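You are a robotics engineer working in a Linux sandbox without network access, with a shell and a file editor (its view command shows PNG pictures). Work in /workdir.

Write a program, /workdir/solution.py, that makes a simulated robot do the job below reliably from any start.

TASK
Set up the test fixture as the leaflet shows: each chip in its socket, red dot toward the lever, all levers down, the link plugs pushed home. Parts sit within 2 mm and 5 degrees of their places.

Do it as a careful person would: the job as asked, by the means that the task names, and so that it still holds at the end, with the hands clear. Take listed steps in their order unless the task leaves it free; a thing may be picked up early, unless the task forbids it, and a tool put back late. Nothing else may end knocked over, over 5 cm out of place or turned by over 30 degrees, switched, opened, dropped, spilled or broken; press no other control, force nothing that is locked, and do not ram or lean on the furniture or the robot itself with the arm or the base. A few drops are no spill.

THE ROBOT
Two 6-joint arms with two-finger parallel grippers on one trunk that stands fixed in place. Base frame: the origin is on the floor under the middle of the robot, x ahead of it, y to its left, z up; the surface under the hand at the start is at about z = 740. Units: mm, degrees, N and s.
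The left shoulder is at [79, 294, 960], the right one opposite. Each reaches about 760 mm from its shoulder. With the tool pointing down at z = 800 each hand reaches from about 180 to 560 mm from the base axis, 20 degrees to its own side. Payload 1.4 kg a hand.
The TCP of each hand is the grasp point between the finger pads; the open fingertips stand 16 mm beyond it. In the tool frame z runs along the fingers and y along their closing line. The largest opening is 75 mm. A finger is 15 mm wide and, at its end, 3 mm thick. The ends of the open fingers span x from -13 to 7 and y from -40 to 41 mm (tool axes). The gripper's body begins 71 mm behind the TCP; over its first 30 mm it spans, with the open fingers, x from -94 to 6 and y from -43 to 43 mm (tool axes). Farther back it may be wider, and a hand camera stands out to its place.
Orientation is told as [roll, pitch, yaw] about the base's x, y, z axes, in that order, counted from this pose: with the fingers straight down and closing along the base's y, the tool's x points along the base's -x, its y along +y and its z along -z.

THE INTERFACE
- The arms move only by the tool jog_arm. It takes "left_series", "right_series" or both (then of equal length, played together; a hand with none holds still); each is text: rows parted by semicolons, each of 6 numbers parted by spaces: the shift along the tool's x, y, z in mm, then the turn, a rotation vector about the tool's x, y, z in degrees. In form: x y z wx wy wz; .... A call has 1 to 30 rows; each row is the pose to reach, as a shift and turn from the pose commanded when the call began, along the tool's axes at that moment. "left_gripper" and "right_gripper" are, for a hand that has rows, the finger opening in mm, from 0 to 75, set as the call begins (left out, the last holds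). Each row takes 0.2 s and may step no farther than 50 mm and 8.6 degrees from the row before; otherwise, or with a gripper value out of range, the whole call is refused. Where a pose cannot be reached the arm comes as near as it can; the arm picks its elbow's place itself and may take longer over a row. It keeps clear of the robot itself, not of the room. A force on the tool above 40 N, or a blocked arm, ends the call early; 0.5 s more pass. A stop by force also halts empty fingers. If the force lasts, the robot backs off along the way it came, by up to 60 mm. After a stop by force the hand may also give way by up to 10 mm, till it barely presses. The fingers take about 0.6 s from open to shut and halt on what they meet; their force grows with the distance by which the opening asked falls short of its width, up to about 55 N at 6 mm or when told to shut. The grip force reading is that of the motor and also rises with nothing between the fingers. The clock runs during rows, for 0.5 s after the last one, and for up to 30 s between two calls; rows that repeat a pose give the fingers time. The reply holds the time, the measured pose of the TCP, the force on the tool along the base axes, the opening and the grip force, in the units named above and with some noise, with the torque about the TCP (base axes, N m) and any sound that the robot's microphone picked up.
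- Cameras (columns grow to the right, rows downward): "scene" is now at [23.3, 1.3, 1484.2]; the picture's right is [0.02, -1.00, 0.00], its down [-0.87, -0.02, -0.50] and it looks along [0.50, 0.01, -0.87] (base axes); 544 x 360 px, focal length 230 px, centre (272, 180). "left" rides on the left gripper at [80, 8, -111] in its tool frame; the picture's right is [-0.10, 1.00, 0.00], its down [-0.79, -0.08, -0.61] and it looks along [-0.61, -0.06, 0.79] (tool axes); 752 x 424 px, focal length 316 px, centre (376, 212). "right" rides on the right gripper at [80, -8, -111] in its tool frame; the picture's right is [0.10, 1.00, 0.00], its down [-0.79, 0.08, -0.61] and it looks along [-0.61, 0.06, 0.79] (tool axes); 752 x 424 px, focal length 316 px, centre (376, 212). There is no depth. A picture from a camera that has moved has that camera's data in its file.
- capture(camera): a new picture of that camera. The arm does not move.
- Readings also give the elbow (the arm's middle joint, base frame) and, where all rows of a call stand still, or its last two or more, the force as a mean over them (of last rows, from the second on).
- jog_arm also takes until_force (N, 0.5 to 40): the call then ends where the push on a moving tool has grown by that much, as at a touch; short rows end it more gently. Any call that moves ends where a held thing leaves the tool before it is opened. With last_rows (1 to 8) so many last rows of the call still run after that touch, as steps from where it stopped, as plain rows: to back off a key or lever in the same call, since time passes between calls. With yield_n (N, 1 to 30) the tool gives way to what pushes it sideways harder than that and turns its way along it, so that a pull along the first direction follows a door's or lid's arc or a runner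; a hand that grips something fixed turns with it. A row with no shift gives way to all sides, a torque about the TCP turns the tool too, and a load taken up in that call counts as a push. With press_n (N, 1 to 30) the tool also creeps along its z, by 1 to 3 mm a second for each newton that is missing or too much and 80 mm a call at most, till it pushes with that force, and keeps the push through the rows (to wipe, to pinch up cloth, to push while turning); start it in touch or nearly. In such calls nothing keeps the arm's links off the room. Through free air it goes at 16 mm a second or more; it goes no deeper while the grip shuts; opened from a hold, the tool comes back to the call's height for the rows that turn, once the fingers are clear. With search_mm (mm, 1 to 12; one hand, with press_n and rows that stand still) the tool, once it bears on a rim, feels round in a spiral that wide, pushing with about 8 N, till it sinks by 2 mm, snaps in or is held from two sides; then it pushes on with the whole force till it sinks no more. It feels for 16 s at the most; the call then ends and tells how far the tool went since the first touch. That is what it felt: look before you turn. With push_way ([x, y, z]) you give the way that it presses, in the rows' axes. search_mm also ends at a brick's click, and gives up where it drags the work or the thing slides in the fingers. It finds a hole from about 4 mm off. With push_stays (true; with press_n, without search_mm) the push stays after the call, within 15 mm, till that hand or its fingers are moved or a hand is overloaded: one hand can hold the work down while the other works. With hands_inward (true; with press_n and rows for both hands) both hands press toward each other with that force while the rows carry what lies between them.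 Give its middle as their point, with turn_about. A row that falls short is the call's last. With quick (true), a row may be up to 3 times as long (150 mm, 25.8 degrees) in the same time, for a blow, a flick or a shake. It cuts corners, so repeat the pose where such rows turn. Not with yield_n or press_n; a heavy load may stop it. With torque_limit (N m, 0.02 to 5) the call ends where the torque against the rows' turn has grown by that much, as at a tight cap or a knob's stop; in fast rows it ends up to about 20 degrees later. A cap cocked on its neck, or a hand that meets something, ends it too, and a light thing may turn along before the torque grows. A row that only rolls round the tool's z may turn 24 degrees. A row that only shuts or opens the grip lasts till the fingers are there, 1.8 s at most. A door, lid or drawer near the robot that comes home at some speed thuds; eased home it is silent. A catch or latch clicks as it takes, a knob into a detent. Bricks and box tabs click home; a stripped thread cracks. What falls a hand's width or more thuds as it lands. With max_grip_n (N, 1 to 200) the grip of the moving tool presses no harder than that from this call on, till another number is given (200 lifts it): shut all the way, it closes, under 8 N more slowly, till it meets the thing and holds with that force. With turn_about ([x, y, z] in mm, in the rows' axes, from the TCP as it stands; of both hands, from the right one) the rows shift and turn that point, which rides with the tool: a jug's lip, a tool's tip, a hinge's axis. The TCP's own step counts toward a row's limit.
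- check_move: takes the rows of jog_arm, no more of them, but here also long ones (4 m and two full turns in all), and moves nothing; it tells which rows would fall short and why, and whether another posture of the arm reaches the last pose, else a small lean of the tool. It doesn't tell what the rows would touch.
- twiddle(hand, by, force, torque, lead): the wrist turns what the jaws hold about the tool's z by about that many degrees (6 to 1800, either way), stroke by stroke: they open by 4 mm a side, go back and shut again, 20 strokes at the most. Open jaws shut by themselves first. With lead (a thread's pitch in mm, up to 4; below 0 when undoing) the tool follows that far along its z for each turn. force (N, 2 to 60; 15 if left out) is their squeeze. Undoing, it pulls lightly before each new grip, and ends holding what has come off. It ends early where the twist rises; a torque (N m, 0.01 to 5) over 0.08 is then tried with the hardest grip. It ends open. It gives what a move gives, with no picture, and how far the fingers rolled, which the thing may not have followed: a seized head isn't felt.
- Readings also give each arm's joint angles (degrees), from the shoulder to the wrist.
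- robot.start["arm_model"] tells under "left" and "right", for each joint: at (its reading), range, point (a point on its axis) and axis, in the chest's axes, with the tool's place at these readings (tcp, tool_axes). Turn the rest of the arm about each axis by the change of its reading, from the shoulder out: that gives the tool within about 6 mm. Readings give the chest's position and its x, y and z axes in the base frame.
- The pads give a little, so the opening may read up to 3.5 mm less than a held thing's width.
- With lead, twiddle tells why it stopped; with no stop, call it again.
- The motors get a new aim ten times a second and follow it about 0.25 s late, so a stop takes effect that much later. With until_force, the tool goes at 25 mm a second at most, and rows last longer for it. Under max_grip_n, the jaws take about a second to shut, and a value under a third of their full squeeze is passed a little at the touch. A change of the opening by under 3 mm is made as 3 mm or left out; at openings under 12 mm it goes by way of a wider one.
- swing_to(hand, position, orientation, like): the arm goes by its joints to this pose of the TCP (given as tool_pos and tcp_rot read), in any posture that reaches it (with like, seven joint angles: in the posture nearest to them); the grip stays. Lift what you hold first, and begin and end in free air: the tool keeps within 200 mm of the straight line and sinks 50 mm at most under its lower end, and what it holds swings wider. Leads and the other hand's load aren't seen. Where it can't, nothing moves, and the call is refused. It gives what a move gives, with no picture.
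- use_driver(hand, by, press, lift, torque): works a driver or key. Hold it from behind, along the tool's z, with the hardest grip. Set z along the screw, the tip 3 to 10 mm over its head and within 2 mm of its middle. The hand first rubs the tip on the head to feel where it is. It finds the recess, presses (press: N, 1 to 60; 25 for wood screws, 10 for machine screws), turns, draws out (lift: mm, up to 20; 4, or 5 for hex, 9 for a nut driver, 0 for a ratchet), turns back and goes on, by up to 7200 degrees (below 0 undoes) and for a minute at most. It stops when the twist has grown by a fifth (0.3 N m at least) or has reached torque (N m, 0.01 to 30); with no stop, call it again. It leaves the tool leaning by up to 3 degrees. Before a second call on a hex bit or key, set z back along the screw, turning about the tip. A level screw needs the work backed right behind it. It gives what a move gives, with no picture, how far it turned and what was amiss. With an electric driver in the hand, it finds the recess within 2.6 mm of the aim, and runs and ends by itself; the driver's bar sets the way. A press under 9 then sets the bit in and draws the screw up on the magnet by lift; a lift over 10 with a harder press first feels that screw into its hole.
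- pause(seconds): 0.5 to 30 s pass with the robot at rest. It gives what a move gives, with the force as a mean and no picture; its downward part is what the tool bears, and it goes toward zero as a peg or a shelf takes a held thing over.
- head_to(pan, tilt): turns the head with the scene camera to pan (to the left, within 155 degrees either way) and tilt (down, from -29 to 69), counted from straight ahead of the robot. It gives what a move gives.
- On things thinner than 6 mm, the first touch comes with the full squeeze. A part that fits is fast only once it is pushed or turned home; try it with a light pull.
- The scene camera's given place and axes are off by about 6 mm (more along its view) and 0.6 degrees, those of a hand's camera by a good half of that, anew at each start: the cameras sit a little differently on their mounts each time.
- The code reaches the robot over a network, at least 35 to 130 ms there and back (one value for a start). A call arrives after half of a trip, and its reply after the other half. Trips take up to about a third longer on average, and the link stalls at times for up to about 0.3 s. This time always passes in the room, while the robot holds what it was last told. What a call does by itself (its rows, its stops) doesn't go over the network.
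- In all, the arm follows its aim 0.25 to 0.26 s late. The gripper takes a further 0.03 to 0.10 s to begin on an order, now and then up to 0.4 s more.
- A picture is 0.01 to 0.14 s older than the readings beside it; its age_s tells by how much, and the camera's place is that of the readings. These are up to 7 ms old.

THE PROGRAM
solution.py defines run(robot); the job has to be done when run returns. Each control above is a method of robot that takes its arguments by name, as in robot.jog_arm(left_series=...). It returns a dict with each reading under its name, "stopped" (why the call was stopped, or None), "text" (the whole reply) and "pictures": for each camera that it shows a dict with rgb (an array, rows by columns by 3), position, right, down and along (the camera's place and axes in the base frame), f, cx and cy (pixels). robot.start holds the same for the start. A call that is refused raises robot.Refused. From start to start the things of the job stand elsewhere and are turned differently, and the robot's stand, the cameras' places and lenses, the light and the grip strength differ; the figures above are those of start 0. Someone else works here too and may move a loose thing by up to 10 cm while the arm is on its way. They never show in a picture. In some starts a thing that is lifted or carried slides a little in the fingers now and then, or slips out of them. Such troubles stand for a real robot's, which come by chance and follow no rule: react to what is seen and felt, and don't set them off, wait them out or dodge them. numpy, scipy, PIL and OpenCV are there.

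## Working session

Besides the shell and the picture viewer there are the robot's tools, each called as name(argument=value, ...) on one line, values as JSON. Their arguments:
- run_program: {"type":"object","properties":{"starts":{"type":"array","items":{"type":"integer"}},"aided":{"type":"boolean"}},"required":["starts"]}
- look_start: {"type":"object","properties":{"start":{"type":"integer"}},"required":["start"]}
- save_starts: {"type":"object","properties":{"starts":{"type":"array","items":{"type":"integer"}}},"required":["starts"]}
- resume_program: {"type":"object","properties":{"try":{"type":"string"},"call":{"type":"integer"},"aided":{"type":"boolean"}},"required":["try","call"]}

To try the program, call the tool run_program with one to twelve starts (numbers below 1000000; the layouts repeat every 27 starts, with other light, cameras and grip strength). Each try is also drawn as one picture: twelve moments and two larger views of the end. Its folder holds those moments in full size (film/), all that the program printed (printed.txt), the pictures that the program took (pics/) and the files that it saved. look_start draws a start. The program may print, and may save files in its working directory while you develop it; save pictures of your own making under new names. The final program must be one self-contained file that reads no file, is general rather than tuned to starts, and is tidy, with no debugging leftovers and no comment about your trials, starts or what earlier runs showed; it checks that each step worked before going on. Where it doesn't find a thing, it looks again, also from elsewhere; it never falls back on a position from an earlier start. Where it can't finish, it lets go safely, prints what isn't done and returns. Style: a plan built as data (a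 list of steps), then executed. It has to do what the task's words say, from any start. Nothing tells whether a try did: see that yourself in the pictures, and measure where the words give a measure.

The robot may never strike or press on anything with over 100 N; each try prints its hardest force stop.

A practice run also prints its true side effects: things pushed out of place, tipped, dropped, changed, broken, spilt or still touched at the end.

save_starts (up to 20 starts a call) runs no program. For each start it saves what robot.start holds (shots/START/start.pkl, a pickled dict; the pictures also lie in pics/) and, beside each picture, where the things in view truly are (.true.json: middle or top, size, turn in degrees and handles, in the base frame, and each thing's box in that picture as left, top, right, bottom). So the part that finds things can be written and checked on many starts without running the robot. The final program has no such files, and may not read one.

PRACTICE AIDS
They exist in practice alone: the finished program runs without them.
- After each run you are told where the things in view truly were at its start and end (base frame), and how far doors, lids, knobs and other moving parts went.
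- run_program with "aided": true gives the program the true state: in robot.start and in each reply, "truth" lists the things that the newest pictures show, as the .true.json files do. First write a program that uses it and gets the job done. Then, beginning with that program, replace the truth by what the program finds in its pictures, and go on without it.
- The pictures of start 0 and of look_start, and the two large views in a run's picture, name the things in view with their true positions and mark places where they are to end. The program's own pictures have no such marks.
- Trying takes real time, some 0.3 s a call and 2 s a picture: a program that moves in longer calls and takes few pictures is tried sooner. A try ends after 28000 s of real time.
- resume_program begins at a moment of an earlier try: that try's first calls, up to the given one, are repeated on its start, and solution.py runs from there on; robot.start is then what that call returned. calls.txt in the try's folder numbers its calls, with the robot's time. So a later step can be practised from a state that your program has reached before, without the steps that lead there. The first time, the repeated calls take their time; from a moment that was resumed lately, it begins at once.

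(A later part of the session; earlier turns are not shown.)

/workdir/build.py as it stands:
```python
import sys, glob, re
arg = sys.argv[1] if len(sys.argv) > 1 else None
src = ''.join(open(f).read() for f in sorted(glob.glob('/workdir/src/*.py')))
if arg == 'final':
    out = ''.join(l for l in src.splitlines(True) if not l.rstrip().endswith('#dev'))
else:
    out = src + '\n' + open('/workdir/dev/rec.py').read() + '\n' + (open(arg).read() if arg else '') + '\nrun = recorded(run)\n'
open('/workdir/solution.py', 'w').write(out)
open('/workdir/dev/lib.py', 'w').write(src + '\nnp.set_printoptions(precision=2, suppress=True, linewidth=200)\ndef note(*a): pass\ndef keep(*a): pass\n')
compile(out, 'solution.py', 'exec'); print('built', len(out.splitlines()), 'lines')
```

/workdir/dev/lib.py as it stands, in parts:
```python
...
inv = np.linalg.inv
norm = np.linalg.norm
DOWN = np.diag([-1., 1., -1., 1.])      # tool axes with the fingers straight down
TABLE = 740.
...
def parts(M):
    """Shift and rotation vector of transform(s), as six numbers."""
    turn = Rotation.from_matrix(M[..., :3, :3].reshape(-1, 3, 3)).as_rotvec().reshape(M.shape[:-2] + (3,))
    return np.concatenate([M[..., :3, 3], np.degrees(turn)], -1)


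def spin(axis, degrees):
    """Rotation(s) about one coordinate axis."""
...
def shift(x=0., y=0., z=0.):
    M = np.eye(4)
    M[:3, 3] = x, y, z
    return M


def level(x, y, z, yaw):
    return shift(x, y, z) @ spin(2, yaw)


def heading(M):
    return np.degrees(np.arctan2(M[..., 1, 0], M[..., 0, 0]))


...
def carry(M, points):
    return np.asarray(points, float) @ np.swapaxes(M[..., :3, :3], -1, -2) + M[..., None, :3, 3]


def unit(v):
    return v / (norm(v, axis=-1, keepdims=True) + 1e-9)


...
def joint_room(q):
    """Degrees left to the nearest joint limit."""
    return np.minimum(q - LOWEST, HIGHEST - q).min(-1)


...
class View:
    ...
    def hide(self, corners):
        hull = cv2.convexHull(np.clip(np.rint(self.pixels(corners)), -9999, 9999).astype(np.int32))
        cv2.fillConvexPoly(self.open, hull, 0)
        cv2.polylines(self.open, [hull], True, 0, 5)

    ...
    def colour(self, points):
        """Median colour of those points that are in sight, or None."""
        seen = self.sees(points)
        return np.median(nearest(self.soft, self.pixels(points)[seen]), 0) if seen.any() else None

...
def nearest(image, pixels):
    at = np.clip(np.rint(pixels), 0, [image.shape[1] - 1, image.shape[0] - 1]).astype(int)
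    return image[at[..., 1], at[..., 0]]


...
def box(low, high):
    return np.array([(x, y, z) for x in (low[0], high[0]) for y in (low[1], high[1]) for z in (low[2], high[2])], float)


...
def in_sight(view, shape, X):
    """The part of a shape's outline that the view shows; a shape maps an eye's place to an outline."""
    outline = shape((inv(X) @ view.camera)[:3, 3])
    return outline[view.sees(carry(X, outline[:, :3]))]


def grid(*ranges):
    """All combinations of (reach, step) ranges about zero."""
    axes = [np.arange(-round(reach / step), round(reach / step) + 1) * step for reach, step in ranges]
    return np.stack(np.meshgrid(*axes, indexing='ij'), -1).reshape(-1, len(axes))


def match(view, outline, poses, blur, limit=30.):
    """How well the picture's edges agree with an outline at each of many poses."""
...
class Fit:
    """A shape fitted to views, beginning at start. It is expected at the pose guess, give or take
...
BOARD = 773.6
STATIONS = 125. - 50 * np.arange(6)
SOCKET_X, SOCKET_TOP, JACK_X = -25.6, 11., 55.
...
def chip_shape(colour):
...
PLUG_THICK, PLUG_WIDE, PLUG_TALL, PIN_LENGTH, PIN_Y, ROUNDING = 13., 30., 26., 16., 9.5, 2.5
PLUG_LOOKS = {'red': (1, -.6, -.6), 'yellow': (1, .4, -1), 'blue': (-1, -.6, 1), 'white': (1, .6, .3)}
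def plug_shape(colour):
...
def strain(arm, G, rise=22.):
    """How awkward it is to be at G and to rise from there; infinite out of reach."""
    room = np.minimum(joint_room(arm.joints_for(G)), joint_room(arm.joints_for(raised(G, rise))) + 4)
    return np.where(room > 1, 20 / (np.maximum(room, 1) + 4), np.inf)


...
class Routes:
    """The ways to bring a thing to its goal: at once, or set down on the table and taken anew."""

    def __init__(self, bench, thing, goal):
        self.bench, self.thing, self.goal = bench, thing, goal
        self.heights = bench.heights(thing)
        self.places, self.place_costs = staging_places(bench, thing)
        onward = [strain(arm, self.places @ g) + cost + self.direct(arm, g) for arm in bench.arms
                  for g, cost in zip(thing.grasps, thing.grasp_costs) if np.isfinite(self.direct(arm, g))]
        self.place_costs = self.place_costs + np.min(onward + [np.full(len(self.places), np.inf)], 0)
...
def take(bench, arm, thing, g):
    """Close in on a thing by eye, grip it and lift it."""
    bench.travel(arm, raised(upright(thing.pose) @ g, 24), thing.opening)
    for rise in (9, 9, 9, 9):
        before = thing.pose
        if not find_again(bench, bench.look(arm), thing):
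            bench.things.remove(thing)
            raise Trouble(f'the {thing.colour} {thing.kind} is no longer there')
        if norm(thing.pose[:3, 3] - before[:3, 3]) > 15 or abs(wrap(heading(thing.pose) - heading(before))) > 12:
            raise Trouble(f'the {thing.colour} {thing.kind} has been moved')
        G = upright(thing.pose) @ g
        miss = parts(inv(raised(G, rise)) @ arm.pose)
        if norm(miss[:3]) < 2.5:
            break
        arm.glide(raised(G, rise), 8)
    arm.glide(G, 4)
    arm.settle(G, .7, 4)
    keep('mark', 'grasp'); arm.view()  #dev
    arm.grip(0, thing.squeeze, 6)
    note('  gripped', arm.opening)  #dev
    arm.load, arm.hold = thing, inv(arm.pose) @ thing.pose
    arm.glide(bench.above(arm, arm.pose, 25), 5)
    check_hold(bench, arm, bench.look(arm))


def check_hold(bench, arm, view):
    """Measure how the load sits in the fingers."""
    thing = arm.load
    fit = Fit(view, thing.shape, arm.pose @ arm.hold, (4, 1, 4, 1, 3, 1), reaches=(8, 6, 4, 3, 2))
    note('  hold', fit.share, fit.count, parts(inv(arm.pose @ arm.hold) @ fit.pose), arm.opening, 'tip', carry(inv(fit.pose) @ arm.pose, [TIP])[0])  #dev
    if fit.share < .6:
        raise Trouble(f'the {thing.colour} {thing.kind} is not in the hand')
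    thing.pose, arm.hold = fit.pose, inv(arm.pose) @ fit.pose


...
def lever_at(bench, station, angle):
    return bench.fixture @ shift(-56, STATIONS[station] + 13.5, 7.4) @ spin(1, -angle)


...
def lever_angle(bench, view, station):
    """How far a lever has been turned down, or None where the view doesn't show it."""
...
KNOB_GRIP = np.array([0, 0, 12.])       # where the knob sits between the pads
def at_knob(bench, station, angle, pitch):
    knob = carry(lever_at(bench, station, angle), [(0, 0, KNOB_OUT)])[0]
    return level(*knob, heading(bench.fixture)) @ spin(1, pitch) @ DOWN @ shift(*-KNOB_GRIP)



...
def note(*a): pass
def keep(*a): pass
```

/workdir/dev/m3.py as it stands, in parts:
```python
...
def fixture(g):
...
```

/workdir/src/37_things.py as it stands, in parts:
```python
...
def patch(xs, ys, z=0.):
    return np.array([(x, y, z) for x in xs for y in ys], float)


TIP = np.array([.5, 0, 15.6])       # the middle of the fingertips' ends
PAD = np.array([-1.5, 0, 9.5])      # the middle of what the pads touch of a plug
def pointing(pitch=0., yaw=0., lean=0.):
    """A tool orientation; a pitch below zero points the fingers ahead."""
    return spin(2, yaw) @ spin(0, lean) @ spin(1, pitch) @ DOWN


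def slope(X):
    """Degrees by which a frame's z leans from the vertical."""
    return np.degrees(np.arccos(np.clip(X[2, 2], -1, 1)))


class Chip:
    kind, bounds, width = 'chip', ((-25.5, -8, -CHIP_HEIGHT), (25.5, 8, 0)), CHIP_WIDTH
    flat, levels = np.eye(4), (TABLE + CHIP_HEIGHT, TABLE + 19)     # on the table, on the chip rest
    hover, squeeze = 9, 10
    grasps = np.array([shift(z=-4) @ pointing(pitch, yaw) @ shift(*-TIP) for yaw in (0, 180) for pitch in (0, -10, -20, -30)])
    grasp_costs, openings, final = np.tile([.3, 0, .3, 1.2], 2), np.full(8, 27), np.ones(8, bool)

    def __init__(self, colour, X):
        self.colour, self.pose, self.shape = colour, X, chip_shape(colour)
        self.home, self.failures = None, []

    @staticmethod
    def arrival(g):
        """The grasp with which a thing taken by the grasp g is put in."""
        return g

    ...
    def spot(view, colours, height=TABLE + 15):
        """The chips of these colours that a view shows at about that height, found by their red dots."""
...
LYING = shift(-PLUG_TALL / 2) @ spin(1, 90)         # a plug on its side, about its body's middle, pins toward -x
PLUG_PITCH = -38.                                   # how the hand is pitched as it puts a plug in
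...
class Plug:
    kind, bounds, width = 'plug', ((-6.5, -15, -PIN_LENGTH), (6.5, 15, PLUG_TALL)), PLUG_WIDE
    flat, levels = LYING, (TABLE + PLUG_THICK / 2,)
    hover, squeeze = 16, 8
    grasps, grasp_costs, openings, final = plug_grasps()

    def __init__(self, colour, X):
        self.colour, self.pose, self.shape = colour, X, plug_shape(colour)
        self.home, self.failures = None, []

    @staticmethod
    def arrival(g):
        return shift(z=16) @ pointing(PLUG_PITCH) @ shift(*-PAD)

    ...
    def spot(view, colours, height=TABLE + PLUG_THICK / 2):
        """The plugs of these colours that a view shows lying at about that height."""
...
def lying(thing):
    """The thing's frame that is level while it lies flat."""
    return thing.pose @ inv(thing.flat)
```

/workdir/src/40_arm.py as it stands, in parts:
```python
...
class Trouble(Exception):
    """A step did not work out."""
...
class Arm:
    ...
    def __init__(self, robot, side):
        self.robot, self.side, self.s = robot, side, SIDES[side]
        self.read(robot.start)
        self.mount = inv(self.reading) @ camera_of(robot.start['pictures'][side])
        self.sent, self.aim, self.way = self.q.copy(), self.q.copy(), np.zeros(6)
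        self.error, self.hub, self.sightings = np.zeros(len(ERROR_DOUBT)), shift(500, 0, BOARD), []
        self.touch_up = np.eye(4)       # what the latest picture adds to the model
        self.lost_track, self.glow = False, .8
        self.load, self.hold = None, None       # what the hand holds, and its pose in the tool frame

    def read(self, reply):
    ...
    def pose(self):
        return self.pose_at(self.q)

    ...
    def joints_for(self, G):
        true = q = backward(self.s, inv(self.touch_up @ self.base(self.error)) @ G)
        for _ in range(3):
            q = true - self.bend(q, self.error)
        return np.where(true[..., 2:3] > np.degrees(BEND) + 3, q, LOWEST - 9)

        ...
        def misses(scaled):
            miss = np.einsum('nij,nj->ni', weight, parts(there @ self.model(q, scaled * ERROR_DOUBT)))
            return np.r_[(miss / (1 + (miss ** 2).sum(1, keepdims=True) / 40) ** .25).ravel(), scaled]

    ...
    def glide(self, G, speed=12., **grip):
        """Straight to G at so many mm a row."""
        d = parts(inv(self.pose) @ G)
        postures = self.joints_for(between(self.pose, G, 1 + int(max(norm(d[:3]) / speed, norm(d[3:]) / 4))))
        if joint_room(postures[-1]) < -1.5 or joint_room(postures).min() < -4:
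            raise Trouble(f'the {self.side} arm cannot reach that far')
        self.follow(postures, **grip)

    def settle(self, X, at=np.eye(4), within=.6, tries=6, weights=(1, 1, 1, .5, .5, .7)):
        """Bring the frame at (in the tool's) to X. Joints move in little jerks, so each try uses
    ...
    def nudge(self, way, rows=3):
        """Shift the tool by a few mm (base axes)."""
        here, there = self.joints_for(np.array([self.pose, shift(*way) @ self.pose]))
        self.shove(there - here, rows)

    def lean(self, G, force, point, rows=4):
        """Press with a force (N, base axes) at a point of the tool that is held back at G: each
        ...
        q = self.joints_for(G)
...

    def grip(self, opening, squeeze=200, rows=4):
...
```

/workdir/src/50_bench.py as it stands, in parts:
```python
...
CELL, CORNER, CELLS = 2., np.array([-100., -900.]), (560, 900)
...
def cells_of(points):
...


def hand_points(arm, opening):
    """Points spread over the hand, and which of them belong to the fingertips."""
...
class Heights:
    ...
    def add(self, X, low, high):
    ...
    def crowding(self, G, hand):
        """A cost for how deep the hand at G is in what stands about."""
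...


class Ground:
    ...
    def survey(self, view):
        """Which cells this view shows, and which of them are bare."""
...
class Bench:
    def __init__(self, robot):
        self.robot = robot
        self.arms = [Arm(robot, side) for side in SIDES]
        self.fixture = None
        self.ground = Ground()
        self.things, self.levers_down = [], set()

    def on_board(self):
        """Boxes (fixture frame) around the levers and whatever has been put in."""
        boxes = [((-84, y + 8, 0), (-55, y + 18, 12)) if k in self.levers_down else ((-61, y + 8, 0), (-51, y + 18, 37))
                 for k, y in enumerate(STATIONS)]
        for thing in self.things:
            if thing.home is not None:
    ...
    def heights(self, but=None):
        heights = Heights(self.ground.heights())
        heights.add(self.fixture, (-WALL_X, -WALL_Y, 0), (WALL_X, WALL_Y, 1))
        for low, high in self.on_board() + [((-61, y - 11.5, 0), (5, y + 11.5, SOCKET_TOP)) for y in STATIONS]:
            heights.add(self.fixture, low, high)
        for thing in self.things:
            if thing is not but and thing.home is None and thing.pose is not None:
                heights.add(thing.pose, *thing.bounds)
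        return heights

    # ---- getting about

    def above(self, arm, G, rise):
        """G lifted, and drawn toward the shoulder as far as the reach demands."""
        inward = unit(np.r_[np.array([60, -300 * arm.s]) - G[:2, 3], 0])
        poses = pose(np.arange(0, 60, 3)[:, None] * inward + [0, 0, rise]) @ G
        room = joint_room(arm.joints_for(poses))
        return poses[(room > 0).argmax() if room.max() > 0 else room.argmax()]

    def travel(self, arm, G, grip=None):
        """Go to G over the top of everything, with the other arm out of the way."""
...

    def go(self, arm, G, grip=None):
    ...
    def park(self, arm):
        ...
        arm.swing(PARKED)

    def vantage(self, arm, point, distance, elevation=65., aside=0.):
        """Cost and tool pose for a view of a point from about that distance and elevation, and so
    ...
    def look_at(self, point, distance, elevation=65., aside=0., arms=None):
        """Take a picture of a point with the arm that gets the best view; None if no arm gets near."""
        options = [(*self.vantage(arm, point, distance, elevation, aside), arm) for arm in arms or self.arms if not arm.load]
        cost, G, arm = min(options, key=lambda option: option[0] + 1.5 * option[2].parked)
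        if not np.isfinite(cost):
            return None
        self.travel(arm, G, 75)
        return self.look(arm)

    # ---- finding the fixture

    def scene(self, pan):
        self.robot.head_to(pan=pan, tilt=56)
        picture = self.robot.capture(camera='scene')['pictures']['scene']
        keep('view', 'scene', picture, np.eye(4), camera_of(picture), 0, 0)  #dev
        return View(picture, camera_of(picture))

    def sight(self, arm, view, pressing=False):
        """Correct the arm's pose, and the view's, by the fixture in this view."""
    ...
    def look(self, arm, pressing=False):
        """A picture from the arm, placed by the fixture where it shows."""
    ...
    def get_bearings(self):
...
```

```bash
cd /workdir && cat > src/60_handling.py <<'EOF'
# ---------------------------------------------------------------- finding things

def raised(X, rise):
    return shift(z=rise) @ X


def apart(A, B):
    return norm(A[..., :3, 3] - B[..., :3, 3], axis=-1)


def over_board(bench, point, margin=0.):
    return (abs(carry(inv(bench.fixture), [point])[0, :2]) < [WALL_X + margin, WALL_Y + margin]).all()


def take_stock(bench, view, Kind, on_board=False):
    """Enter the loose things of a kind that a view shows on the table, or on the fixture."""
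    unhidden = view.open.copy()
    for thing in bench.things:
        if thing.home is not None:
            view.hide(carry(thing.pose, box(*thing.bounds)))
    if not on_board:
        view.hide(carry(bench.fixture, box((-WALL_X, -WALL_Y, TABLE - BOARD), (WALL_X, WALL_Y, 0))))
    colours = [colour for colour, count in Kind.stock.items()
               if count > sum(thing.home is not None for thing in bench.things if (type(thing), thing.colour) == (Kind, colour))]
    for seen in Kind.spot(view, colours, BOARD + 12 if on_board else np.mean(Kind.levels)):
        if on_board == over_board(bench, lying(seen)[:3, 3]):
            bench.things = [thing for thing in bench.things if not (
                type(thing) is Kind and thing.home is None and
                (apart(thing.pose, seen.pose) < 14 or Kind.stock[seen.colour] == 1 and thing.colour == seen.colour))] + [seen]
    view.open = unhidden


def search(bench, Kind, colour, near=None):
    """The known loose things of that kind and colour. Looks first near a point, if one is given,
    and then over the table and the fixture, from two sides, till there is one."""
    stops = carry(bench.fixture, patch((-150, 0, 150), (-420, -240, -80, 80, 240, 420), TABLE - BOARD))
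    first = carry(bench.fixture, [Kind.likely])[0] if near is None else np.r_[near[:2], TABLE]
    stops = [first] + sorted(stops, key=lambda stop: norm(stop - first))
    for count, (aside, point) in enumerate((aside, point) for aside in (0, 50, -50) for point in stops):
        found = [thing for thing in bench.things if (type(thing), thing.colour, thing.home) == (Kind, colour, None)]
        if found and (near is None or count):
            return found
        view = bench.look_at(point + [0, 0, 15], 230, 72, aside)
        if view:
            take_stock(bench, view, Kind)
            if over_board(bench, point, 40) and (near is not None or aside):
                take_stock(bench, view, Kind, True)
    raise Trouble(f'no {colour} {Kind.kind} is in sight')


def find_again(bench, view, thing):
    """Bring a lying thing's pose up to date from a view. One view tells its distance poorly,
    so its height is drawn toward that of what it lies on."""
    X = lying(thing)
    height = min(thing.levels, key=lambda z: abs(z - X[2, 3]))
    if slope(X) < 5 and abs(height - X[2, 3]) < 6:
        X = level(*X[:2, 3], height, heading(X))
    fit = Fit([view], thing.shape, X @ thing.flat, (6, 6, .8 if view.placed else 1.5, .5, .5, 4), X)
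    note('  again', fit.share, fit.count, parts(inv(X) @ fit.pose @ inv(thing.flat)), fit.pose[:3, 3], view.placed)  #dev
    if fit.share < .72 or fit.count < 30:
        bench.lose(thing)
        raise Trouble(f'the {thing.colour} {thing.kind} is not where it was')
    thing.pose = fit.pose


def inspect(bench, plug):
    """Look at a plug from two sides: how it lies, and what stands about it."""
    views = []
    for aside in (45, -45):
        view = bench.look_at(lying(plug)[:3, 3], 170, 70, aside, [view.arm for view in views])
        if view:
            views.append(view)
            take_stock(bench, view, Plug, over_board(bench, lying(plug)[:3, 3]))
    seen = [thing for thing in bench.things if (type(thing), thing.colour) == (Plug, plug.colour)][0]
    fit = Fit(views, seen.shape, seen.pose, (6, 6, 3, 5, 5, 6), lying(seen))
    note('  inspect', fit.share, fit.count, (fit.pose @ inv(LYING))[:3, 3], slope(fit.pose @ inv(LYING)), [v.placed for v in views])  #dev
    if seen is plug and fit.share < .6:
        bench.lose(plug)
        raise Trouble(f'the {plug.colour} plug is not where it was')
    if fit.share > .7:
        seen.pose = fit.pose
    about = norm(bench.ground.places - lying(seen)[:3, 3], axis=2) < 45
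    bench.ground.bare |= about & ~np.any([bench.unexplained(view) for view in views], 0)
    seen.inspected = True


# ---------------------------------------------------------------- choosing grasps and places

def strain(arm, G, rise=22.):
    """How awkward it is to be at G and to rise from there; infinite out of reach."""
    room = np.minimum(joint_room(arm.joints_for(G)), joint_room(arm.joints_for(raised(G, rise))) + 4)
    return np.where(room > 1, 20 / (np.maximum(room, 1) + 4), np.inf)


def graspable(thing):
    """The thing's pose, set level unless it clearly leans."""
    X = lying(thing)
    return thing.pose if slope(X) > 6 else level(*X[:3, 3], heading(X)) @ thing.flat


class Routes:
    """The ways to bring a thing to its goal: at once, or set down on the table and taken anew."""

    def __init__(self, bench, thing, goal):
        self.bench, self.thing, self.goal = bench, thing, goal
        self.heights = bench.heights(thing)
        self.hands = {arm: hand_points(arm, thing.openings.max()) for arm in bench.arms}
        room = cv2.distanceTransform((self.heights.tight <= TABLE).astype(np.uint8), cv2.DIST_L2, 5) * CELL
        spots = bench.ground.places[::10, ::10][room[::10, ::10] > 38]
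        remote = norm(spots - carry(bench.fixture, [(-150, 0, TABLE - BOARD)]), axis=1)
        spots, remote = spots[np.argsort(remote)[:140]], np.sort(remote)[:140]
        self.places = (pose(spots + [0, 0, thing.levels[0] - TABLE])[:, None] @ spin(2, np.arange(0, 360, 15.)) @ thing.flat).reshape(-1, 4, 4)
        self.finals = [(arm, g, cost + self.direct(arm, g)) for arm in bench.arms
                       for g, cost in zip(thing.grasps[thing.final], thing.grasp_costs[thing.final]) if np.isfinite(self.direct(arm, g))]
        self.next_costs = np.array([strain(arm, self.places @ g) + cost for arm, g, cost in self.finals] + [np.repeat(15 + remote / 20, 24)])
        self.place_costs = 5 + np.repeat(20 / (nearest(room, cells_of(spots)) - 28), 24)

    def direct(self, arm, g):
        return float(strain(arm, self.goal @ self.thing.arrival(g)))

    def staging(self, arm, g):
        """Cost and pose of the best place on the table for the thing when it is held by the grasp g."""
        own = self.place_costs + strain(arm, self.places @ g)
        best = np.argsort(own + self.next_costs.min(0))[:60]
        costs = self.next_costs[:, best]
        for row, (other, final, _) in enumerate(self.finals):
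            costs[row] += self.heights.crowding(self.places[best] @ final, self.hands[other])
        costs = own[best] + costs.min(0) + self.heights.crowding(self.places[best] @ g, self.hands[arm])
        return (costs.min(), self.places[best[costs.argmin()]]) if len(best) else (np.inf, None)

    def choose(self):
        """Cost, arm and number of the best grasp for the thing where it lies."""
        thing, options = self.thing, []
        poses = graspable(thing) @ thing.grasps
        for arm in self.bench.arms:
            costs = strain(arm, poses) + thing.grasp_costs
            for G in self.bench.misses:
                costs += 4 * (norm(parts(inv(G) @ poses), axis=1) < 15)
            for opening in np.unique(thing.openings):
                some = (thing.openings == opening) & np.isfinite(costs)
                if some.any():
                    costs[some] += self.heights.crowding(poses[some], hand_points(arm, opening))
            for k in set(np.argsort(costs)[:4]) | set(np.flatnonzero(thing.final)):
                if np.isfinite(costs[k]):
                    onward = self.direct(arm, thing.grasps[k]) if thing.final[k] else np.inf
                    options.append((costs[k] + (onward if np.isfinite(onward) else self.staging(arm, thing.grasps[k])[0]), arm, k))
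        return min(options, key=lambda option: option[0], default=(np.inf, None, None))


# ---------------------------------------------------------------- taking and setting down

SIGHT_LINE = shift(*PAD) @ spin(1, -33.5)       # at the pads, z along the camera's ray to them


def take(bench, arm, thing, k):
    """Close in on a thing by eye, grip it with the grasp k and lift it."""
    g, planned = thing.grasps[k], thing.pose
    bench.travel(arm, raised(graspable(thing) @ g, thing.hover + 15), thing.openings[k])
    for _ in range(4):
        find_again(bench, bench.look(arm), thing)
        if apart(thing.pose, planned) > 15 or norm(parts(inv(planned) @ thing.pose)[3:]) > 14:
            raise Trouble(f'the {thing.colour} {thing.kind} has been moved')
        G = graspable(thing) @ g
        if apart(raised(G, thing.hover), arm.pose) < 2.5:
            break
        arm.glide(raised(G, thing.hover), 8)
    bench.misses.append(G)
    arm.glide(G, 4)
    arm.settle(G, within=thing.care, tries=3)
    keep('mark', 'grasp'); arm.view()  #dev
    arm.grip(0, thing.squeeze, 6)
    note('  gripped', arm.opening)  #dev
    arm.load, arm.grasp, arm.hold = thing, k, inv(arm.pose) @ thing.pose
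    arm.glide(bench.above(arm, arm.pose, 22), 5)
    check_hold(bench, arm, bench.look(arm), True)
    bench.misses.pop()


def squared(hold):
    """A hold as the pads' squeeze makes it: square to them and midway between them."""
    across = hold[:3, 1] * np.sign(hold[1, 1])
    X = shift(*hold[:3, 3] * [1, 0, 1]) @ pose(turn=np.degrees(np.arccos(min(across[1], 1))) * unit(np.cross(across, [0, 1, 0])))
    return X @ shift(*-hold[:3, 3]) @ hold


def check_hold(bench, arm, view, fresh=False):
    """Measure how the load sits in the fingers."""
    thing, G = arm.load, arm.pose
    square = abs(arm.opening - thing.width + 1) < 2.2 and abs(arm.hold[1, 1]) > .7
    guess = G @ (squared(arm.hold) if square else arm.hold)
    doubt = (3, .7, thing.depth_doubt, 1, 3, 1) if square else (4, 3, 3, 6, 6, 6)
    fit = Fit([view], thing.shape, guess, doubt, G @ SIGHT_LINE)
    if fit.share < .8:
        tries = grid((10, 2), (8, 4), (45, 5))
        about = G @ SIGHT_LINE
        poses = about @ pose(tries[:, [0, 0, 1]] * [1, 0, 1], tries[:, 2:] * [0, 1, 0]) @ inv(about) @ guess
        outline = in_sight(view, thing.shape, guess)
        if len(outline):
            slid = poses[(match(view, outline, poses, 1.2) - .02 * norm(tries * [1, 1, .2], axis=1)).argmax()]
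            fit = max(fit, Fit([view], thing.shape, slid, np.maximum(doubt, 2.5), about, reaches=(5, 4, 3, 2)), key=lambda f: f.share * f.count)
    note('  hold', fit.share, fit.count, parts(inv(G @ SIGHT_LINE) @ fit.pose @ inv(guess) @ G @ SIGHT_LINE), arm.opening, 'pad', carry(inv(fit.pose) @ G, [PAD])[0], slope(inv(fit.pose) @ G @ DOWN))  #dev
    if arm.opening < .55 * thing.width or fit.share < .55 and square:
        raise Trouble(f'the {thing.colour} {thing.kind} is not in the hand')
    if fit.share >= .55:
        arm.hold = inv(G) @ fit.pose
    thing.pose = G @ arm.hold


def let_go(bench, arm, opening):
    thing = arm.load
    thing.pose, arm.load = arm.pose @ arm.hold, None
    arm.grip(opening)
    arm.glide(bench.above(arm, arm.pose, thing.hover + 12), 5)


def table_grasp(arm):
    """The grasp that rests the load on the table with the hand tilted as when it took it."""
    thing = arm.load
    G = thing.flat @ thing.grasps[arm.grasp]
    X = G @ arm.hold
    lowest = min(carry(X, box(*thing.bounds))[:, 2].min(), carry(G, patch((-5.3, 6), (-20, 20), TIP[2]))[:, 2].min())
    X = X @ inv(thing.flat)
    return inv(level(*X[:2, 3], lowest + thing.levels[0] - TABLE, heading(X)) @ thing.flat) @ G


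def set_down(bench, arm, goal):
    """Lay the load on a bare spot from which it can go on to its goal."""
    thing = arm.load
    for _ in range(4):
        cost, place = Routes(bench, thing, goal).staging(arm, table_grasp(arm))
        if not np.isfinite(cost):
            bench.survey_front(arm)
            continue
        note('stage', cost, place[:3, 3], heading(place @ inv(thing.flat)))  #dev
        bench.travel(arm, raised(place @ table_grasp(arm), 24))
        view = bench.look(arm)
        check_hold(bench, arm, view)
        taken = bench.unexplained(view) & (norm(bench.ground.places - (place @ inv(thing.flat))[:3, 3], axis=2) < 36)
        note('  taken', taken.sum())  #dev
        if taken.sum() < 25:
            arm.glide(raised(place @ table_grasp(arm), 4), 6)
            arm.glide(raised(place @ table_grasp(arm), -1.5), 2)
            let_go(bench, arm, arm.opening + 12)
            thing.pose = place
            return find_again(bench, bench.look(arm), thing)
        bench.ground.bare &= ~taken
    raise Trouble(f'there is no room to set the {thing.colour} {thing.kind} down')


def recover(bench):
    """After a trouble: lift the hand that was at work, and see whether it still holds its load."""
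    for arm in bench.arms:
        try:
            if not arm.parked:
                arm.glide(bench.above(arm, arm.pose, 20), 6)
            if arm.load:
                check_hold(bench, arm, bench.look(arm))
        except Trouble:
            if arm.load and arm.opening < .55 * arm.load.width:
                arm.load.pose = arm.pose @ arm.hold
                bench.lose(arm.load)
                arm.load = None


def pick_up(bench, Kind, colour, goal):
    """Take a thing of that kind and colour by the best route to the goal; gives the arm that has it."""
    near, bench.lost_at = bench.lost_at, None
    things = search(bench, Kind, colour, near)
    if Kind is Plug and not things[0].inspected:
        inspect(bench, things[0])
        things = search(bench, Kind, colour)
    options = [(*Routes(bench, thing, goal).choose(), thing) for thing in things]
    cost, arm, k, thing = min(options, key=lambda option: option[0] - 20 * over_board(bench, option[3].pose[:3, 3]))
    note('route', colour, cost, arm and arm.side, k, lying(thing)[:3, 3], heading(lying(thing)))  #dev
    if not np.isfinite(cost):
        bench.lose(thing)
        raise Trouble(f'no hand reaches the {colour} {Kind.kind}')
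    take(bench, arm, thing, k)
    return arm


def bring(bench, Kind, colour, goal, put_in):
    """Bring a thing to its goal, over the table where need be. put_in(arm) tells whether it is there."""
    trouble, refusals = Trouble(f'the {colour} {Kind.kind} does not go in'), 0
    for _ in range(14):
        try:
            arm = next((arm for arm in bench.arms if arm.load), None) or pick_up(bench, Kind, colour, goal)
            thing = arm.load
            if refusals < 2 and Kind.final[arm.grasp] and np.isfinite(strain(arm, goal @ Kind.arrival(inv(arm.hold)))):
                refusals += 1
                if put_in(arm):
                    return
            else:
                refusals = 0
                set_down(bench, arm, goal)
        except Trouble as error:
            note('TROUBLE', error)  #dev
            trouble = error
            recover(bench)
    raise trouble


EOF
cat > src/70_chips.py <<'EOF'
# ---------------------------------------------------------------- chips

SEAT_Z = 15.5       # the top of a seated chip over the board


def seat_of(bench, station):
    return bench.fixture @ shift(SOCKET_X, STATIONS[station], SEAT_Z)


def chip_is_seated(bench, arm, chip, station):
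    """Judge from two views whether a chip lies flat in its socket; brings its pose up to date."""
    seat, views = seat_of(bench, station), [bench.look(arm)]
    aside = bench.above(arm, shift(0, -90 * arm.s, 0) @ arm.pose, 40)
    bench.travel(arm, aside)
    views.append(bench.look(arm))
    fit = max((Fit(views, chip.shape, X, (5, 5, 5, 5, 5, 5)) for X in (seat, chip.pose)), key=lambda fit: fit.share * fit.count)
    miss = parts(inv(seat) @ fit.pose)
    note('  seated', fit.share, fit.count, miss, [view.placed for view in views])  #dev
    if fit.share < .6 or fit.count < 50:
        bench.lose(chip)
        raise Trouble(f'the {chip.colour} chip is not on socket {station + 1}')
    chip.pose = fit.pose
    return (abs(miss) < [1.9, 1.9, 1.1, 6, 1.9, 3.5]).all()


def seat_chip(bench, arm, station):
    """Lower a chip nose first and a little short into its socket, slide it ahead and let go."""
    chip, seat = arm.load, seat_of(bench, station)
    over = seat @ shift(-1, 0, 7) @ spin(1, 2.5)
    bench.travel(arm, raised(over, 17) @ inv(arm.hold))
    check_hold(bench, arm, bench.look(arm))
    for _ in range(3):
        arm.glide(over @ inv(arm.hold), 5)
        for _ in range(4):
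            check_hold(bench, arm, bench.look(arm))
            miss = parts(inv(over) @ chip.pose)
            note('  over', miss)  #dev
            if (abs(miss) < [1, .55, 2, 3, 2.5, .7]).all():
                break
            arm.settle(over, arm.hold, .45, 4, (.6, 1, .3, .2, .25, .7))
        arm.nudge((0, 0, -(inv(seat) @ chip.pose)[2, 3] - 1.5), 5)
        check_hold(bench, arm, bench.look(arm, True))
        miss = parts(inv(seat) @ chip.pose)
        note('  down', miss, arm.force)  #dev
        if abs(miss[1]) + .44 * abs(miss[5]) < 1.6:
            break
        arm.glide(raised(arm.pose, 9), 4)
    arm.nudge(seat[:3, :3] @ [np.clip(1.5 - miss[0], 1, 4), 0, -1], 4)
    check_hold(bench, arm, bench.look(arm, True))  #dev
    note('  ahead', parts(inv(seat) @ chip.pose), arm.force)  #dev
    let_go(bench, arm, 25)
    if chip_is_seated(bench, arm, chip, station):
        chip.home = station
    return chip.home is not None


def put_chip(bench, station, colour):
    bring(bench, Chip, colour, seat_of(bench, station), lambda arm: seat_chip(bench, arm, station))


EOF
cat >> src/75_levers.py <<'EOF'
def close_lever(bench, station):
    """Take a lever by its knob and bear on it along its arc, harder and harder till it turns."""
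    angle, force = 0., 5.
    for attempt in range(5):
        options = [(float(strain(arm, np.array([at_knob(bench, station, a, pitch) for a in (0, 90)])).max()) + abs(pitch + 15) / 15, arm, pitch)
                   for arm in bench.arms for pitch in (-5, -15, -25, -35)]
        cost, arm, pitch = min(options, key=lambda option: option[0] + option[1].parked)
        try:
            bench.travel(arm, raised(at_knob(bench, station, angle, pitch), 24), 18)
            seen = lever_angle(bench, bench.look(arm), station)
            if seen is not None and seen >= 87:
                bench.levers_down.add(station)
                return
            angle = angle if seen is None else seen
            G = at_knob(bench, station, angle, pitch)
            arm.glide(G, 6)
            bench.look(arm)
            arm.settle(G, within=.8, tries=3)
            arm.grip(0, 30, 6)
            note('  knob', arm.side, pitch, arm.opening)  #dev
            stalls = 0
            while stalls < 2 and force < 32 and arm.opening > 3:
                arm.lean(at_knob(bench, station, angle, pitch), -force * lever_at(bench, station, min(angle + 10, 90))[:3, 0], KNOB_GRIP, 2)
                knob = carry(inv(lever_at(bench, station, 0)) @ arm.pose, [KNOB_GRIP])[0]
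                now = np.degrees(np.arctan2(-knob[0], knob[2]))
                note('  turn', force, now, knob, arm.force)  #dev
                if now < angle + 3:
                    force += 2
                stalls += now > 88
                angle = float(np.clip(now, angle, 90))
            arm.lean(arm.pose, np.zeros(3), KNOB_GRIP, 4)
            arm.grip(15)
            arm.glide(raised(arm.pose, 24), 6)
        except Trouble as error:
            note('TROUBLE', error)  #dev
            arm.grip(15)
            recover(bench)
        force = max(5., force - 6)
    raise Trouble(f'lever {station + 1} does not stay down')


EOF
cat > src/80_plugs.py <<'EOF'
# ---------------------------------------------------------------- plugs

PIN_TIPS = np.array([0, 0, -PIN_LENGTH])
HOOK_PITCH = -45.


def jack_of(bench, station):
    return bench.fixture @ shift(JACK_X, STATIONS[station], .4)


def pin_angle(arm):
    """Degrees from the fingers' direction to that of the held plug's pins, toward the camera."""
    return np.degrees(np.arctan2(-arm.hold[0, 2], -arm.hold[2, 2]))


def pivot_plug(bench, arm, wanted):
    """Turn a lightly held plug in the fingers till its pins stand at the wanted angle to them:
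    hook the pins behind the fixture's far wall and draw the hand back."""
    def hooked(y, gap, rise):
        G = bench.fixture @ pointing(HOOK_PITCH)
        return shift(*carry(bench.fixture, [(WALL_X + gap, y, rise)])[0] - carry(G @ arm.hold, [PIN_TIPS])[0]) @ G

    hand, heights = hand_points(arm, 30), bench.heights(arm.load)
    y = min(np.arange(-135, 136, 15.), key=lambda y: strain(arm, hooked(y, 9, -9)) + heights.crowding(hooked(y, -8, -9), hand))
    bench.travel(arm, hooked(y, 9, 16))
    check_hold(bench, arm, bench.look(arm))
    arm.glide(hooked(y, 8, -9), 6)
    check_hold(bench, arm, bench.look(arm))
    back = -bench.fixture[:3, 0]
    for force in np.arange(1, 12, .5):
        arm.lean(arm.pose, force * back, carry(arm.hold, [PIN_TIPS])[0], 3)
        check_hold(bench, arm, bench.look(arm, True))
        note('  pivot', force, pin_angle(arm), carry(inv(bench.fixture) @ arm.load.pose, [PIN_TIPS])[0], arm.force)  #dev
        if pin_angle(arm) < wanted + 3:
            break
    arm.grip(0, 45, 3)
    arm.glide(shift(*-6 * back) @ arm.pose, 4)
    arm.glide(raised(arm.pose, 25), 6)
    check_hold(bench, arm, bench.look(arm))


def insert_plug(bench, arm, station):
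    plug, jack = arm.load, jack_of(bench, station)
    if pin_angle(arm) > 48:
        pivot_plug(bench, arm, -PLUG_PITCH)
    over = raised(jack, PIN_LENGTH + 3)
    bench.travel(arm, raised(over, 14) @ inv(arm.hold))
    check_hold(bench, arm, bench.look(arm))
    arm.glide(over @ inv(arm.hold), 5)
    for _ in range(4):
        check_hold(bench, arm, bench.look(arm))
        miss = parts(inv(over) @ plug.pose @ shift(*PIN_TIPS)) - np.r_[PIN_TIPS, 0, 0, 0]
        note('  over', miss)  #dev
        if (abs(miss) < [.6, .5, 1.5, 2, 3, 1.5]).all():
            break
        arm.settle(over @ shift(*PIN_TIPS), arm.hold @ shift(*PIN_TIPS), .4, 4, (1, 1, .4, .3, .2, .3))
    arm.nudge((0, 0, -7), 5)
    for force in (0, 3, 6, 9, 12, 15, 18, 21, 24, 27):
        if force:
            arm.lean(shift(z=(inv(jack) @ plug.pose)[2, 3]) @ jack @ inv(arm.hold), np.array([0, 0, -force]), arm.hold[:3, 3], 3)
        check_hold(bench, arm, bench.look(arm, True))
        miss = parts(inv(jack) @ plug.pose)
        note('  push', force, miss, carry(inv(jack) @ plug.pose, [PIN_TIPS])[0], arm.force)  #dev
        if miss[2] < -1 or force > 8 and miss[2] > 14:
            break
    arm.lean(arm.pose, np.zeros(3), PAD, 4)
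    check_hold(bench, arm, bench.look(arm, True))
    let_go(bench, arm, 40)
    bench.look(arm)
    plug.home = station
    return True


def put_plug(bench, station, colour):
    bring(bench, Plug, colour, jack_of(bench, station), lambda arm: insert_plug(bench, arm, station))


EOF
python3 - <<'EOF'
p='/workdir/src/37_things.py'; s=open(p).read()
s=s.replace("    hover, squeeze = 9, 10\n","    stock, likely = {'white': 2, 'purple': 2, 'grey': 2}, (-55, 290, TABLE - BOARD)\n    hover, squeeze, care, depth_doubt = 9, 10, .7, .5\n")
s=s.replace("    hover, squeeze = 16, 8\n","    stock, likely = dict.fromkeys(PLUG_LOOKS, 1), (-40, -250, TABLE - BOARD)\n    hover, squeeze, care, depth_doubt = 16, 8, 1.2, 1.5\n")
s=s.replace("plug_shape(colour)\n        self.home, self.failures = None, []","plug_shape(colour)\n        self.home, self.inspected = None, False")
s=s.replace("chip_shape(colour)\n        self.home, self.failures = None, []","chip_shape(colour)\n        self.home = None")
open(p,'w').write(s)
p='/workdir/src/50_bench.py'; s=open(p).read()
s=s.replace("        self.things, self.levers_down = [], set()\n","""        self.things, self.levers_down = [], set()
        self.lost_at, self.misses = None, []        # where a thing was last lost; grasps that failed

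    def lose(self, thing):
        self.things = [other for other in self.things if other is not thing]
        self.lost_at = thing.pose[:3, 3]
""")
s=s.replace("    # ---- getting about\n","""    def unexplained(self, view):
        \"\"\"The cells where a view shows neither the table nor anything known.\"\"\"
        unhidden = view.open.copy()
        view.hide(carry(self.fixture, box((-WALL_X - 3, -WALL_Y - 3, TABLE - BOARD), (WALL_X + 3, WALL_Y + 3, 2))))
        for X, bounds in [(self.fixture, bounds) for bounds in self.on_board()] + [(thing.pose, thing.bounds) for thing in self.things]:
            view.hide(carry(X, box(*np.add(bounds, [[-2], [2]]))))
        seen, bare = self.ground.survey(view)
        view.open = unhidden
        return cv2.morphologyEx((seen & ~bare).astype(np.uint8), cv2.MORPH_OPEN, np.ones((3, 3))) > 0

    # ---- getting about
""")
s=s.replace("    # ---- finding the fixture\n","""    def survey_front(self, arm):
        \"\"\"Look for bare table in front of the fixture.\"\"\"
        for y in (-120, 120):
            cost, G = self.vantage(arm, carry(self.fixture, [(-130, y, TABLE - BOARD)])[0], 260)
            if np.isfinite(cost):
                self.travel(arm, G)
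                self.look(arm)

    # ---- finding the fixture
""")
s=s.replace("if thing is not but and thing.home is None and thing.pose is not None:","if thing is not but and thing.home is None:")
open(p,'w').write(s)
p='/workdir/src/40_arm.py'; s=open(p).read()
s=s.replace("self.load, self.hold = None, None       # what the hand holds, and its pose in the tool frame","self.load = self.grasp = self.hold = None       # what the hand holds, by which grasp, and its pose in the tool frame")
open(p,'w').write(s)
EOF
cat > exp/p1.py <<'EOF'
def run(robot):
    b = Bench(robot); b.get_bearings(); keep('fixture', b.fixture)
    for k, c in ((0, 'white'), (5, 'grey')):
        put_chip(b, k, c)
    for k in (0, 5):
        close_lever(b, k)
    for k, c in ((5, 'white'), (0, 'red')):
        try:
            put_plug(b, k, c)
        except Trouble as t: print(t)
    keep('ground', b.ground.bare)
    for arm in b.arms: b.park(arm)
EOF
python3 build.py exp/p1.py && python3 -c "
import sys; sys.path.insert(0,'dev')
from lib import *
print(len(Plug.grasps), Plug.final.sum(), Plug.grasp_costs[Plug.final])
for g in Plug.grasps[Plug.final]: print(carry(g,[PAD,TIP]).ravel())
print(carry(Plug.arrival(None),[PAD,TIP,(6,0,15.6)]).ravel())
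"
```

```text
built 1653 lines
390 4 [0.8 0.  1.  2.2]
[-2.68  0.   16.    1.6   0.   11.22]
[-2.58  0.   16.    2.33  0.   11.86]
[-2.26  0.   16.    3.29  0.   12.78]
[-1.6  0.  16.   4.5  0.  14. ]
[ 0.    0.   16.    2.18  0.    9.96 -2.15  0.    6.58]
```

run_program(starts=[0,4])

```text
start 0: the program ran to its end; ended at 410 s after 266 calls; force stops 0; side effects: tb link white is still touched; picture: runs/017_start0/film.png
truly, at the start (base frame, mm): white chip middle [497.0, 237.0, 755.0], turned -101.0 degrees; purple chip middle [428.0, 300.0, 755.0], turned 79.0 degrees; grey chip middle [488.0, 190.0, 755.0], turned -101.0 degrees; purple chip middle [409.0, 206.0, 755.0], turned -101.0 degrees; white chip middle [419.0, 253.0, 755.0], turned 79.0 degrees; grey chip middle [507.0, 285.0, 755.0], turned -101.0 degrees; red link plug middle [368.0, -70.0, 746.0], turned -13.0 degrees; yellow link plug middle [343.0, -196.0, 746.0], turned -134.0 degrees; blue link plug middle [555.0, -257.0, 746.0], turned -84.0 degrees; white link plug middle [572.0, -446.0, 746.0], turned 28.0 degrees; socket one lever middle [454.0, 69.0, 801.0], turned to 0.0 degrees (shut 90.0, open 0.0); socket four lever middle [454.0, -82.0, 801.0], turned to 0.0 degrees (shut 90.0, open 0.0); socket three lever middle [454.0, -31.0, 801.0], turned to 0.0 degrees (shut 90.0, open 0.0); chip rest middle [458.0, 245.0, 748.0], turned -101.0 degrees; socket five lever middle [454.0, -131.0, 801.0], turned to 0.0 degrees (shut 90.0, open 0.0); socket two lever middle [454.0, 19.0, 801.0], turned to 0.0 degrees (shut 90.0, open 0.0)
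truly, at the end (base frame, mm): white chip middle [497.0, 237.0, 755.0], turned -101.0 degrees; purple chip middle [428.0, 300.0, 755.0], turned 79.0 degrees; grey chip middle [485.0, -195.0, 785.0], turned -90.0 degrees; purple chip middle [409.0, 206.0, 755.0], turned -101.0 degrees; white chip middle [484.0, 55.0, 785.0], turned -90.0 degrees; grey chip middle [507.0, 285.0, 755.0], turned -101.0 degrees; red link plug middle [368.0, -70.0, 746.0], turned -13.0 degrees; yellow link plug middle [343.0, -196.0, 746.0], turned -134.0 degrees; blue link plug middle [555.0, -257.0, 746.0], turned -84.0 degrees; white link plug middle [572.0, -195.0, 791.0], turned 90.0 degrees; socket five lever middle [454.0, -131.0, 801.0], turned to 0.0 degrees (shut 90.0, open 0.0); socket six lever middle [434.0, -181.0, 782.0], turned to 87.1 degrees (shut 90.0, open 0.0); plug holder middle [490.0, -350.0, 751.0], turned -90.0 degrees; socket two lever middle [454.0, 19.0, 801.0], turned to 0.0 degrees (shut 90.0, open 0.0); leaflet middle [765.0, -39.0, 873.0], turned -82.0 degrees; chip rest middle [458.0, 245.0, 748.0], turned -101.0 degrees
truly, parts that move: socket one lever turns from 90 (shut) to 0 (open) degrees: 0 at the start, 0 to 88.9 on the way, 88.9 at the end; socket four lever turns from 90 (shut) to 0 (open) degrees: 0 at the start, 0 to 0 on the way, 0 at the end; socket three lever turns from 90 (shut) to 0 (open) degrees: 0 at the start, 0 to 0 on the way, 0 at the end; socket five lever turns from 90 (shut) to 0 (open) degrees: 0 at the start, 0 to 0 on the way, 0 at the end; socket two lever turns from 90 (shut) to 0 (open) degrees: 0 at the start, 0 to 0 on the way, 0 at the end; socket six lever turns from 90 (shut) to 0 (open) degrees: 0 at the start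, 0 to 87.1 on the way, 87.1 at the end
e "solution.py", line 1381, in bring
    if put_in(arm):
       ~~~~~~^^^^^
  File "solution.py", line 1607, in <lambda>
    bring(bench, Plug, colour, jack_of(bench, station), lambda arm: insert_plug(bench, arm, station))
                                                                    ~~~~~~~~~~~^^^^^^^^^^^^^^^^^^^^^
  File "solution.py", line 1592, in insert_plug
    arm.lean(shift(z=(inv(jack) @ plug.pose)[2, 3]) @ jack @ inv(arm.hold), np.array([0, 0, -force]), arm.hold[:3, 3], 3)
    ~~~~~~~~^^^^^^^^^^^^^^^^^^^^^^^^^^^^^^^^^^^^^^^^^^^^^^^^^^^^^^^^^^^^^^^^^^^^^^^^^^^^^^^^^^^^^^^^^^^^^^^^^^^^^^^^^^^^^
  File "solution.py", line 783, in lean
    self.send(list(np.linspace(self.aim, q + torques / STIFFNESS, rows + 1)[1:]))
    ~~~~~~~~~^^^^^^^^^^^^^^^^^^^^^^^^^^^^^^^^^^^^^^^^^^^^^^^^^^^^^^^^^^^^^^^^^^^^
  File "solution.py", line 720, in send
    self.jog(parts(inv(forward(self.s, self.sent)) @ forward(self.s, some)), **extra)
    ~~~~~~~~^^^^^^^^^^^^^^^^^^^^^^^^^^^^^^^^^^^^^^^^^^^^^^^^^^^^^^^^^^^^^^^^^^^^^^^^^
  File "solution.py", line 725, in jog
    reply = self.robot.jog_arm(**{self.side + '_series': series}, **options)
  File "solution.py", line 1625, in call
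    d = getattr(s.robot, name)(**kw); Recorder.calls += 1
    return self._answer()
           ~~~~~~~~~~~~^^
Refused: row 13 steps farther than a row can; nothing moved

start 4: the program ran to its end; ended at 1158 s after 745 calls; force stops 0; side effects: tb link red is still touched; picture: runs/017_start4/film.png
truly, at the start (base frame, mm): white chip middle [526.0, 251.0, 755.0], turned -83.0 degrees; purple chip middle [441.0, 289.0, 755.0], turned 97.0 degrees; grey chip middle [532.0, 203.0, 755.0], turned -83.0 degrees; purple chip middle [453.0, 193.0, 755.0], turned -83.0 degrees; white chip middle [447.0, 241.0, 755.0], turned 97.0 degrees; grey chip middle [521.0, 298.0, 755.0], turned -83.0 degrees; red link plug middle [351.0, -144.0, 746.0], turned -102.0 degrees; yellow link plug middle [611.0, -345.0, 746.0], turned -55.0 degrees; blue link plug middle [497.0, -424.0, 746.0], turned 53.0 degrees; white link plug middle [375.0, -10.0, 746.0], turned -137.0 degrees; socket five lever middle [454.0, -131.0, 801.0], turned to 0.0 degrees (shut 90.0, open 0.0); socket four lever middle [454.0, -81.0, 801.0], turned to 0.0 degrees (shut 90.0, open 0.0); socket six lever middle [454.0, -181.0, 801.0], turned to 0.0 degrees (shut 90.0, open 0.0); socket three lever middle [454.0, -31.0, 801.0], turned to 0.0 degrees (shut 90.0, open 0.0); socket two lever middle [454.0, 19.0, 801.0], turned to 0.0 degrees (shut 90.0, open 0.0); socket one lever middle [454.0, 69.0, 801.0], turned to 0.0 degrees (shut 90.0, open 0.0)
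truly, at the end (base frame, mm): white chip middle [526.0, 251.0, 755.0], turned -83.0 degrees; purple chip middle [441.0, 289.0, 755.0], turned 97.0 degrees; grey chip middle [484.0, -195.0, 785.0], turned -90.0 degrees; purple chip middle [453.0, 194.0, 755.0], turned -83.0 degrees; white chip middle [484.0, 55.0, 785.0], turned -90.0 degrees; grey chip middle [521.0, 298.0, 755.0], turned -83.0 degrees; red link plug middle [304.0, 413.0, 995.0], turned 113.0 degrees; yellow link plug middle [611.0, -345.0, 746.0], turned -55.0 degrees; blue link plug middle [497.0, -424.0, 746.0], turned 53.0 degrees; white link plug middle [349.0, -281.0, 746.0], turned -180.0 degrees; plug holder middle [490.0, -350.0, 751.0], turned -90.0 degrees; socket six lever middle [434.0, -181.0, 781.0], turned to 89.2 degrees (shut 90.0, open 0.0); chip rest middle [487.0, 246.0, 748.0], turned -83.0 degrees; socket five lever middle [454.0, -131.0, 801.0], turned to 0.0 degrees (shut 90.0, open 0.0)
truly, parts that move: socket five lever turns from 90 (shut) to 0 (open) degrees: 0 at the start, 0 to 0 on the way, 0 at the end; socket four lever turns from 90 (shut) to 0 (open) degrees: 0 at the start, 0 to 0 on the way, 0 at the end; socket six lever turns from 90 (shut) to 0 (open) degrees: 0 at the start, 0 to 89.2 on the way, 89.2 at the end; socket three lever turns from 90 (shut) to 0 (open) degrees: 0 at the start, 0 to 0 on the way, 0 at the end; socket two lever turns from 90 (shut) to 0 (open) degrees: 0 at the start, 0 to 0 on the way, 0 at the end; socket one lever turns from 90 (shut) to 0 (open) degrees: 0 at the start, 0 to 89 on the way, 89 at the end
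the white plug is not in the hand
the red plug is not in the hand
```

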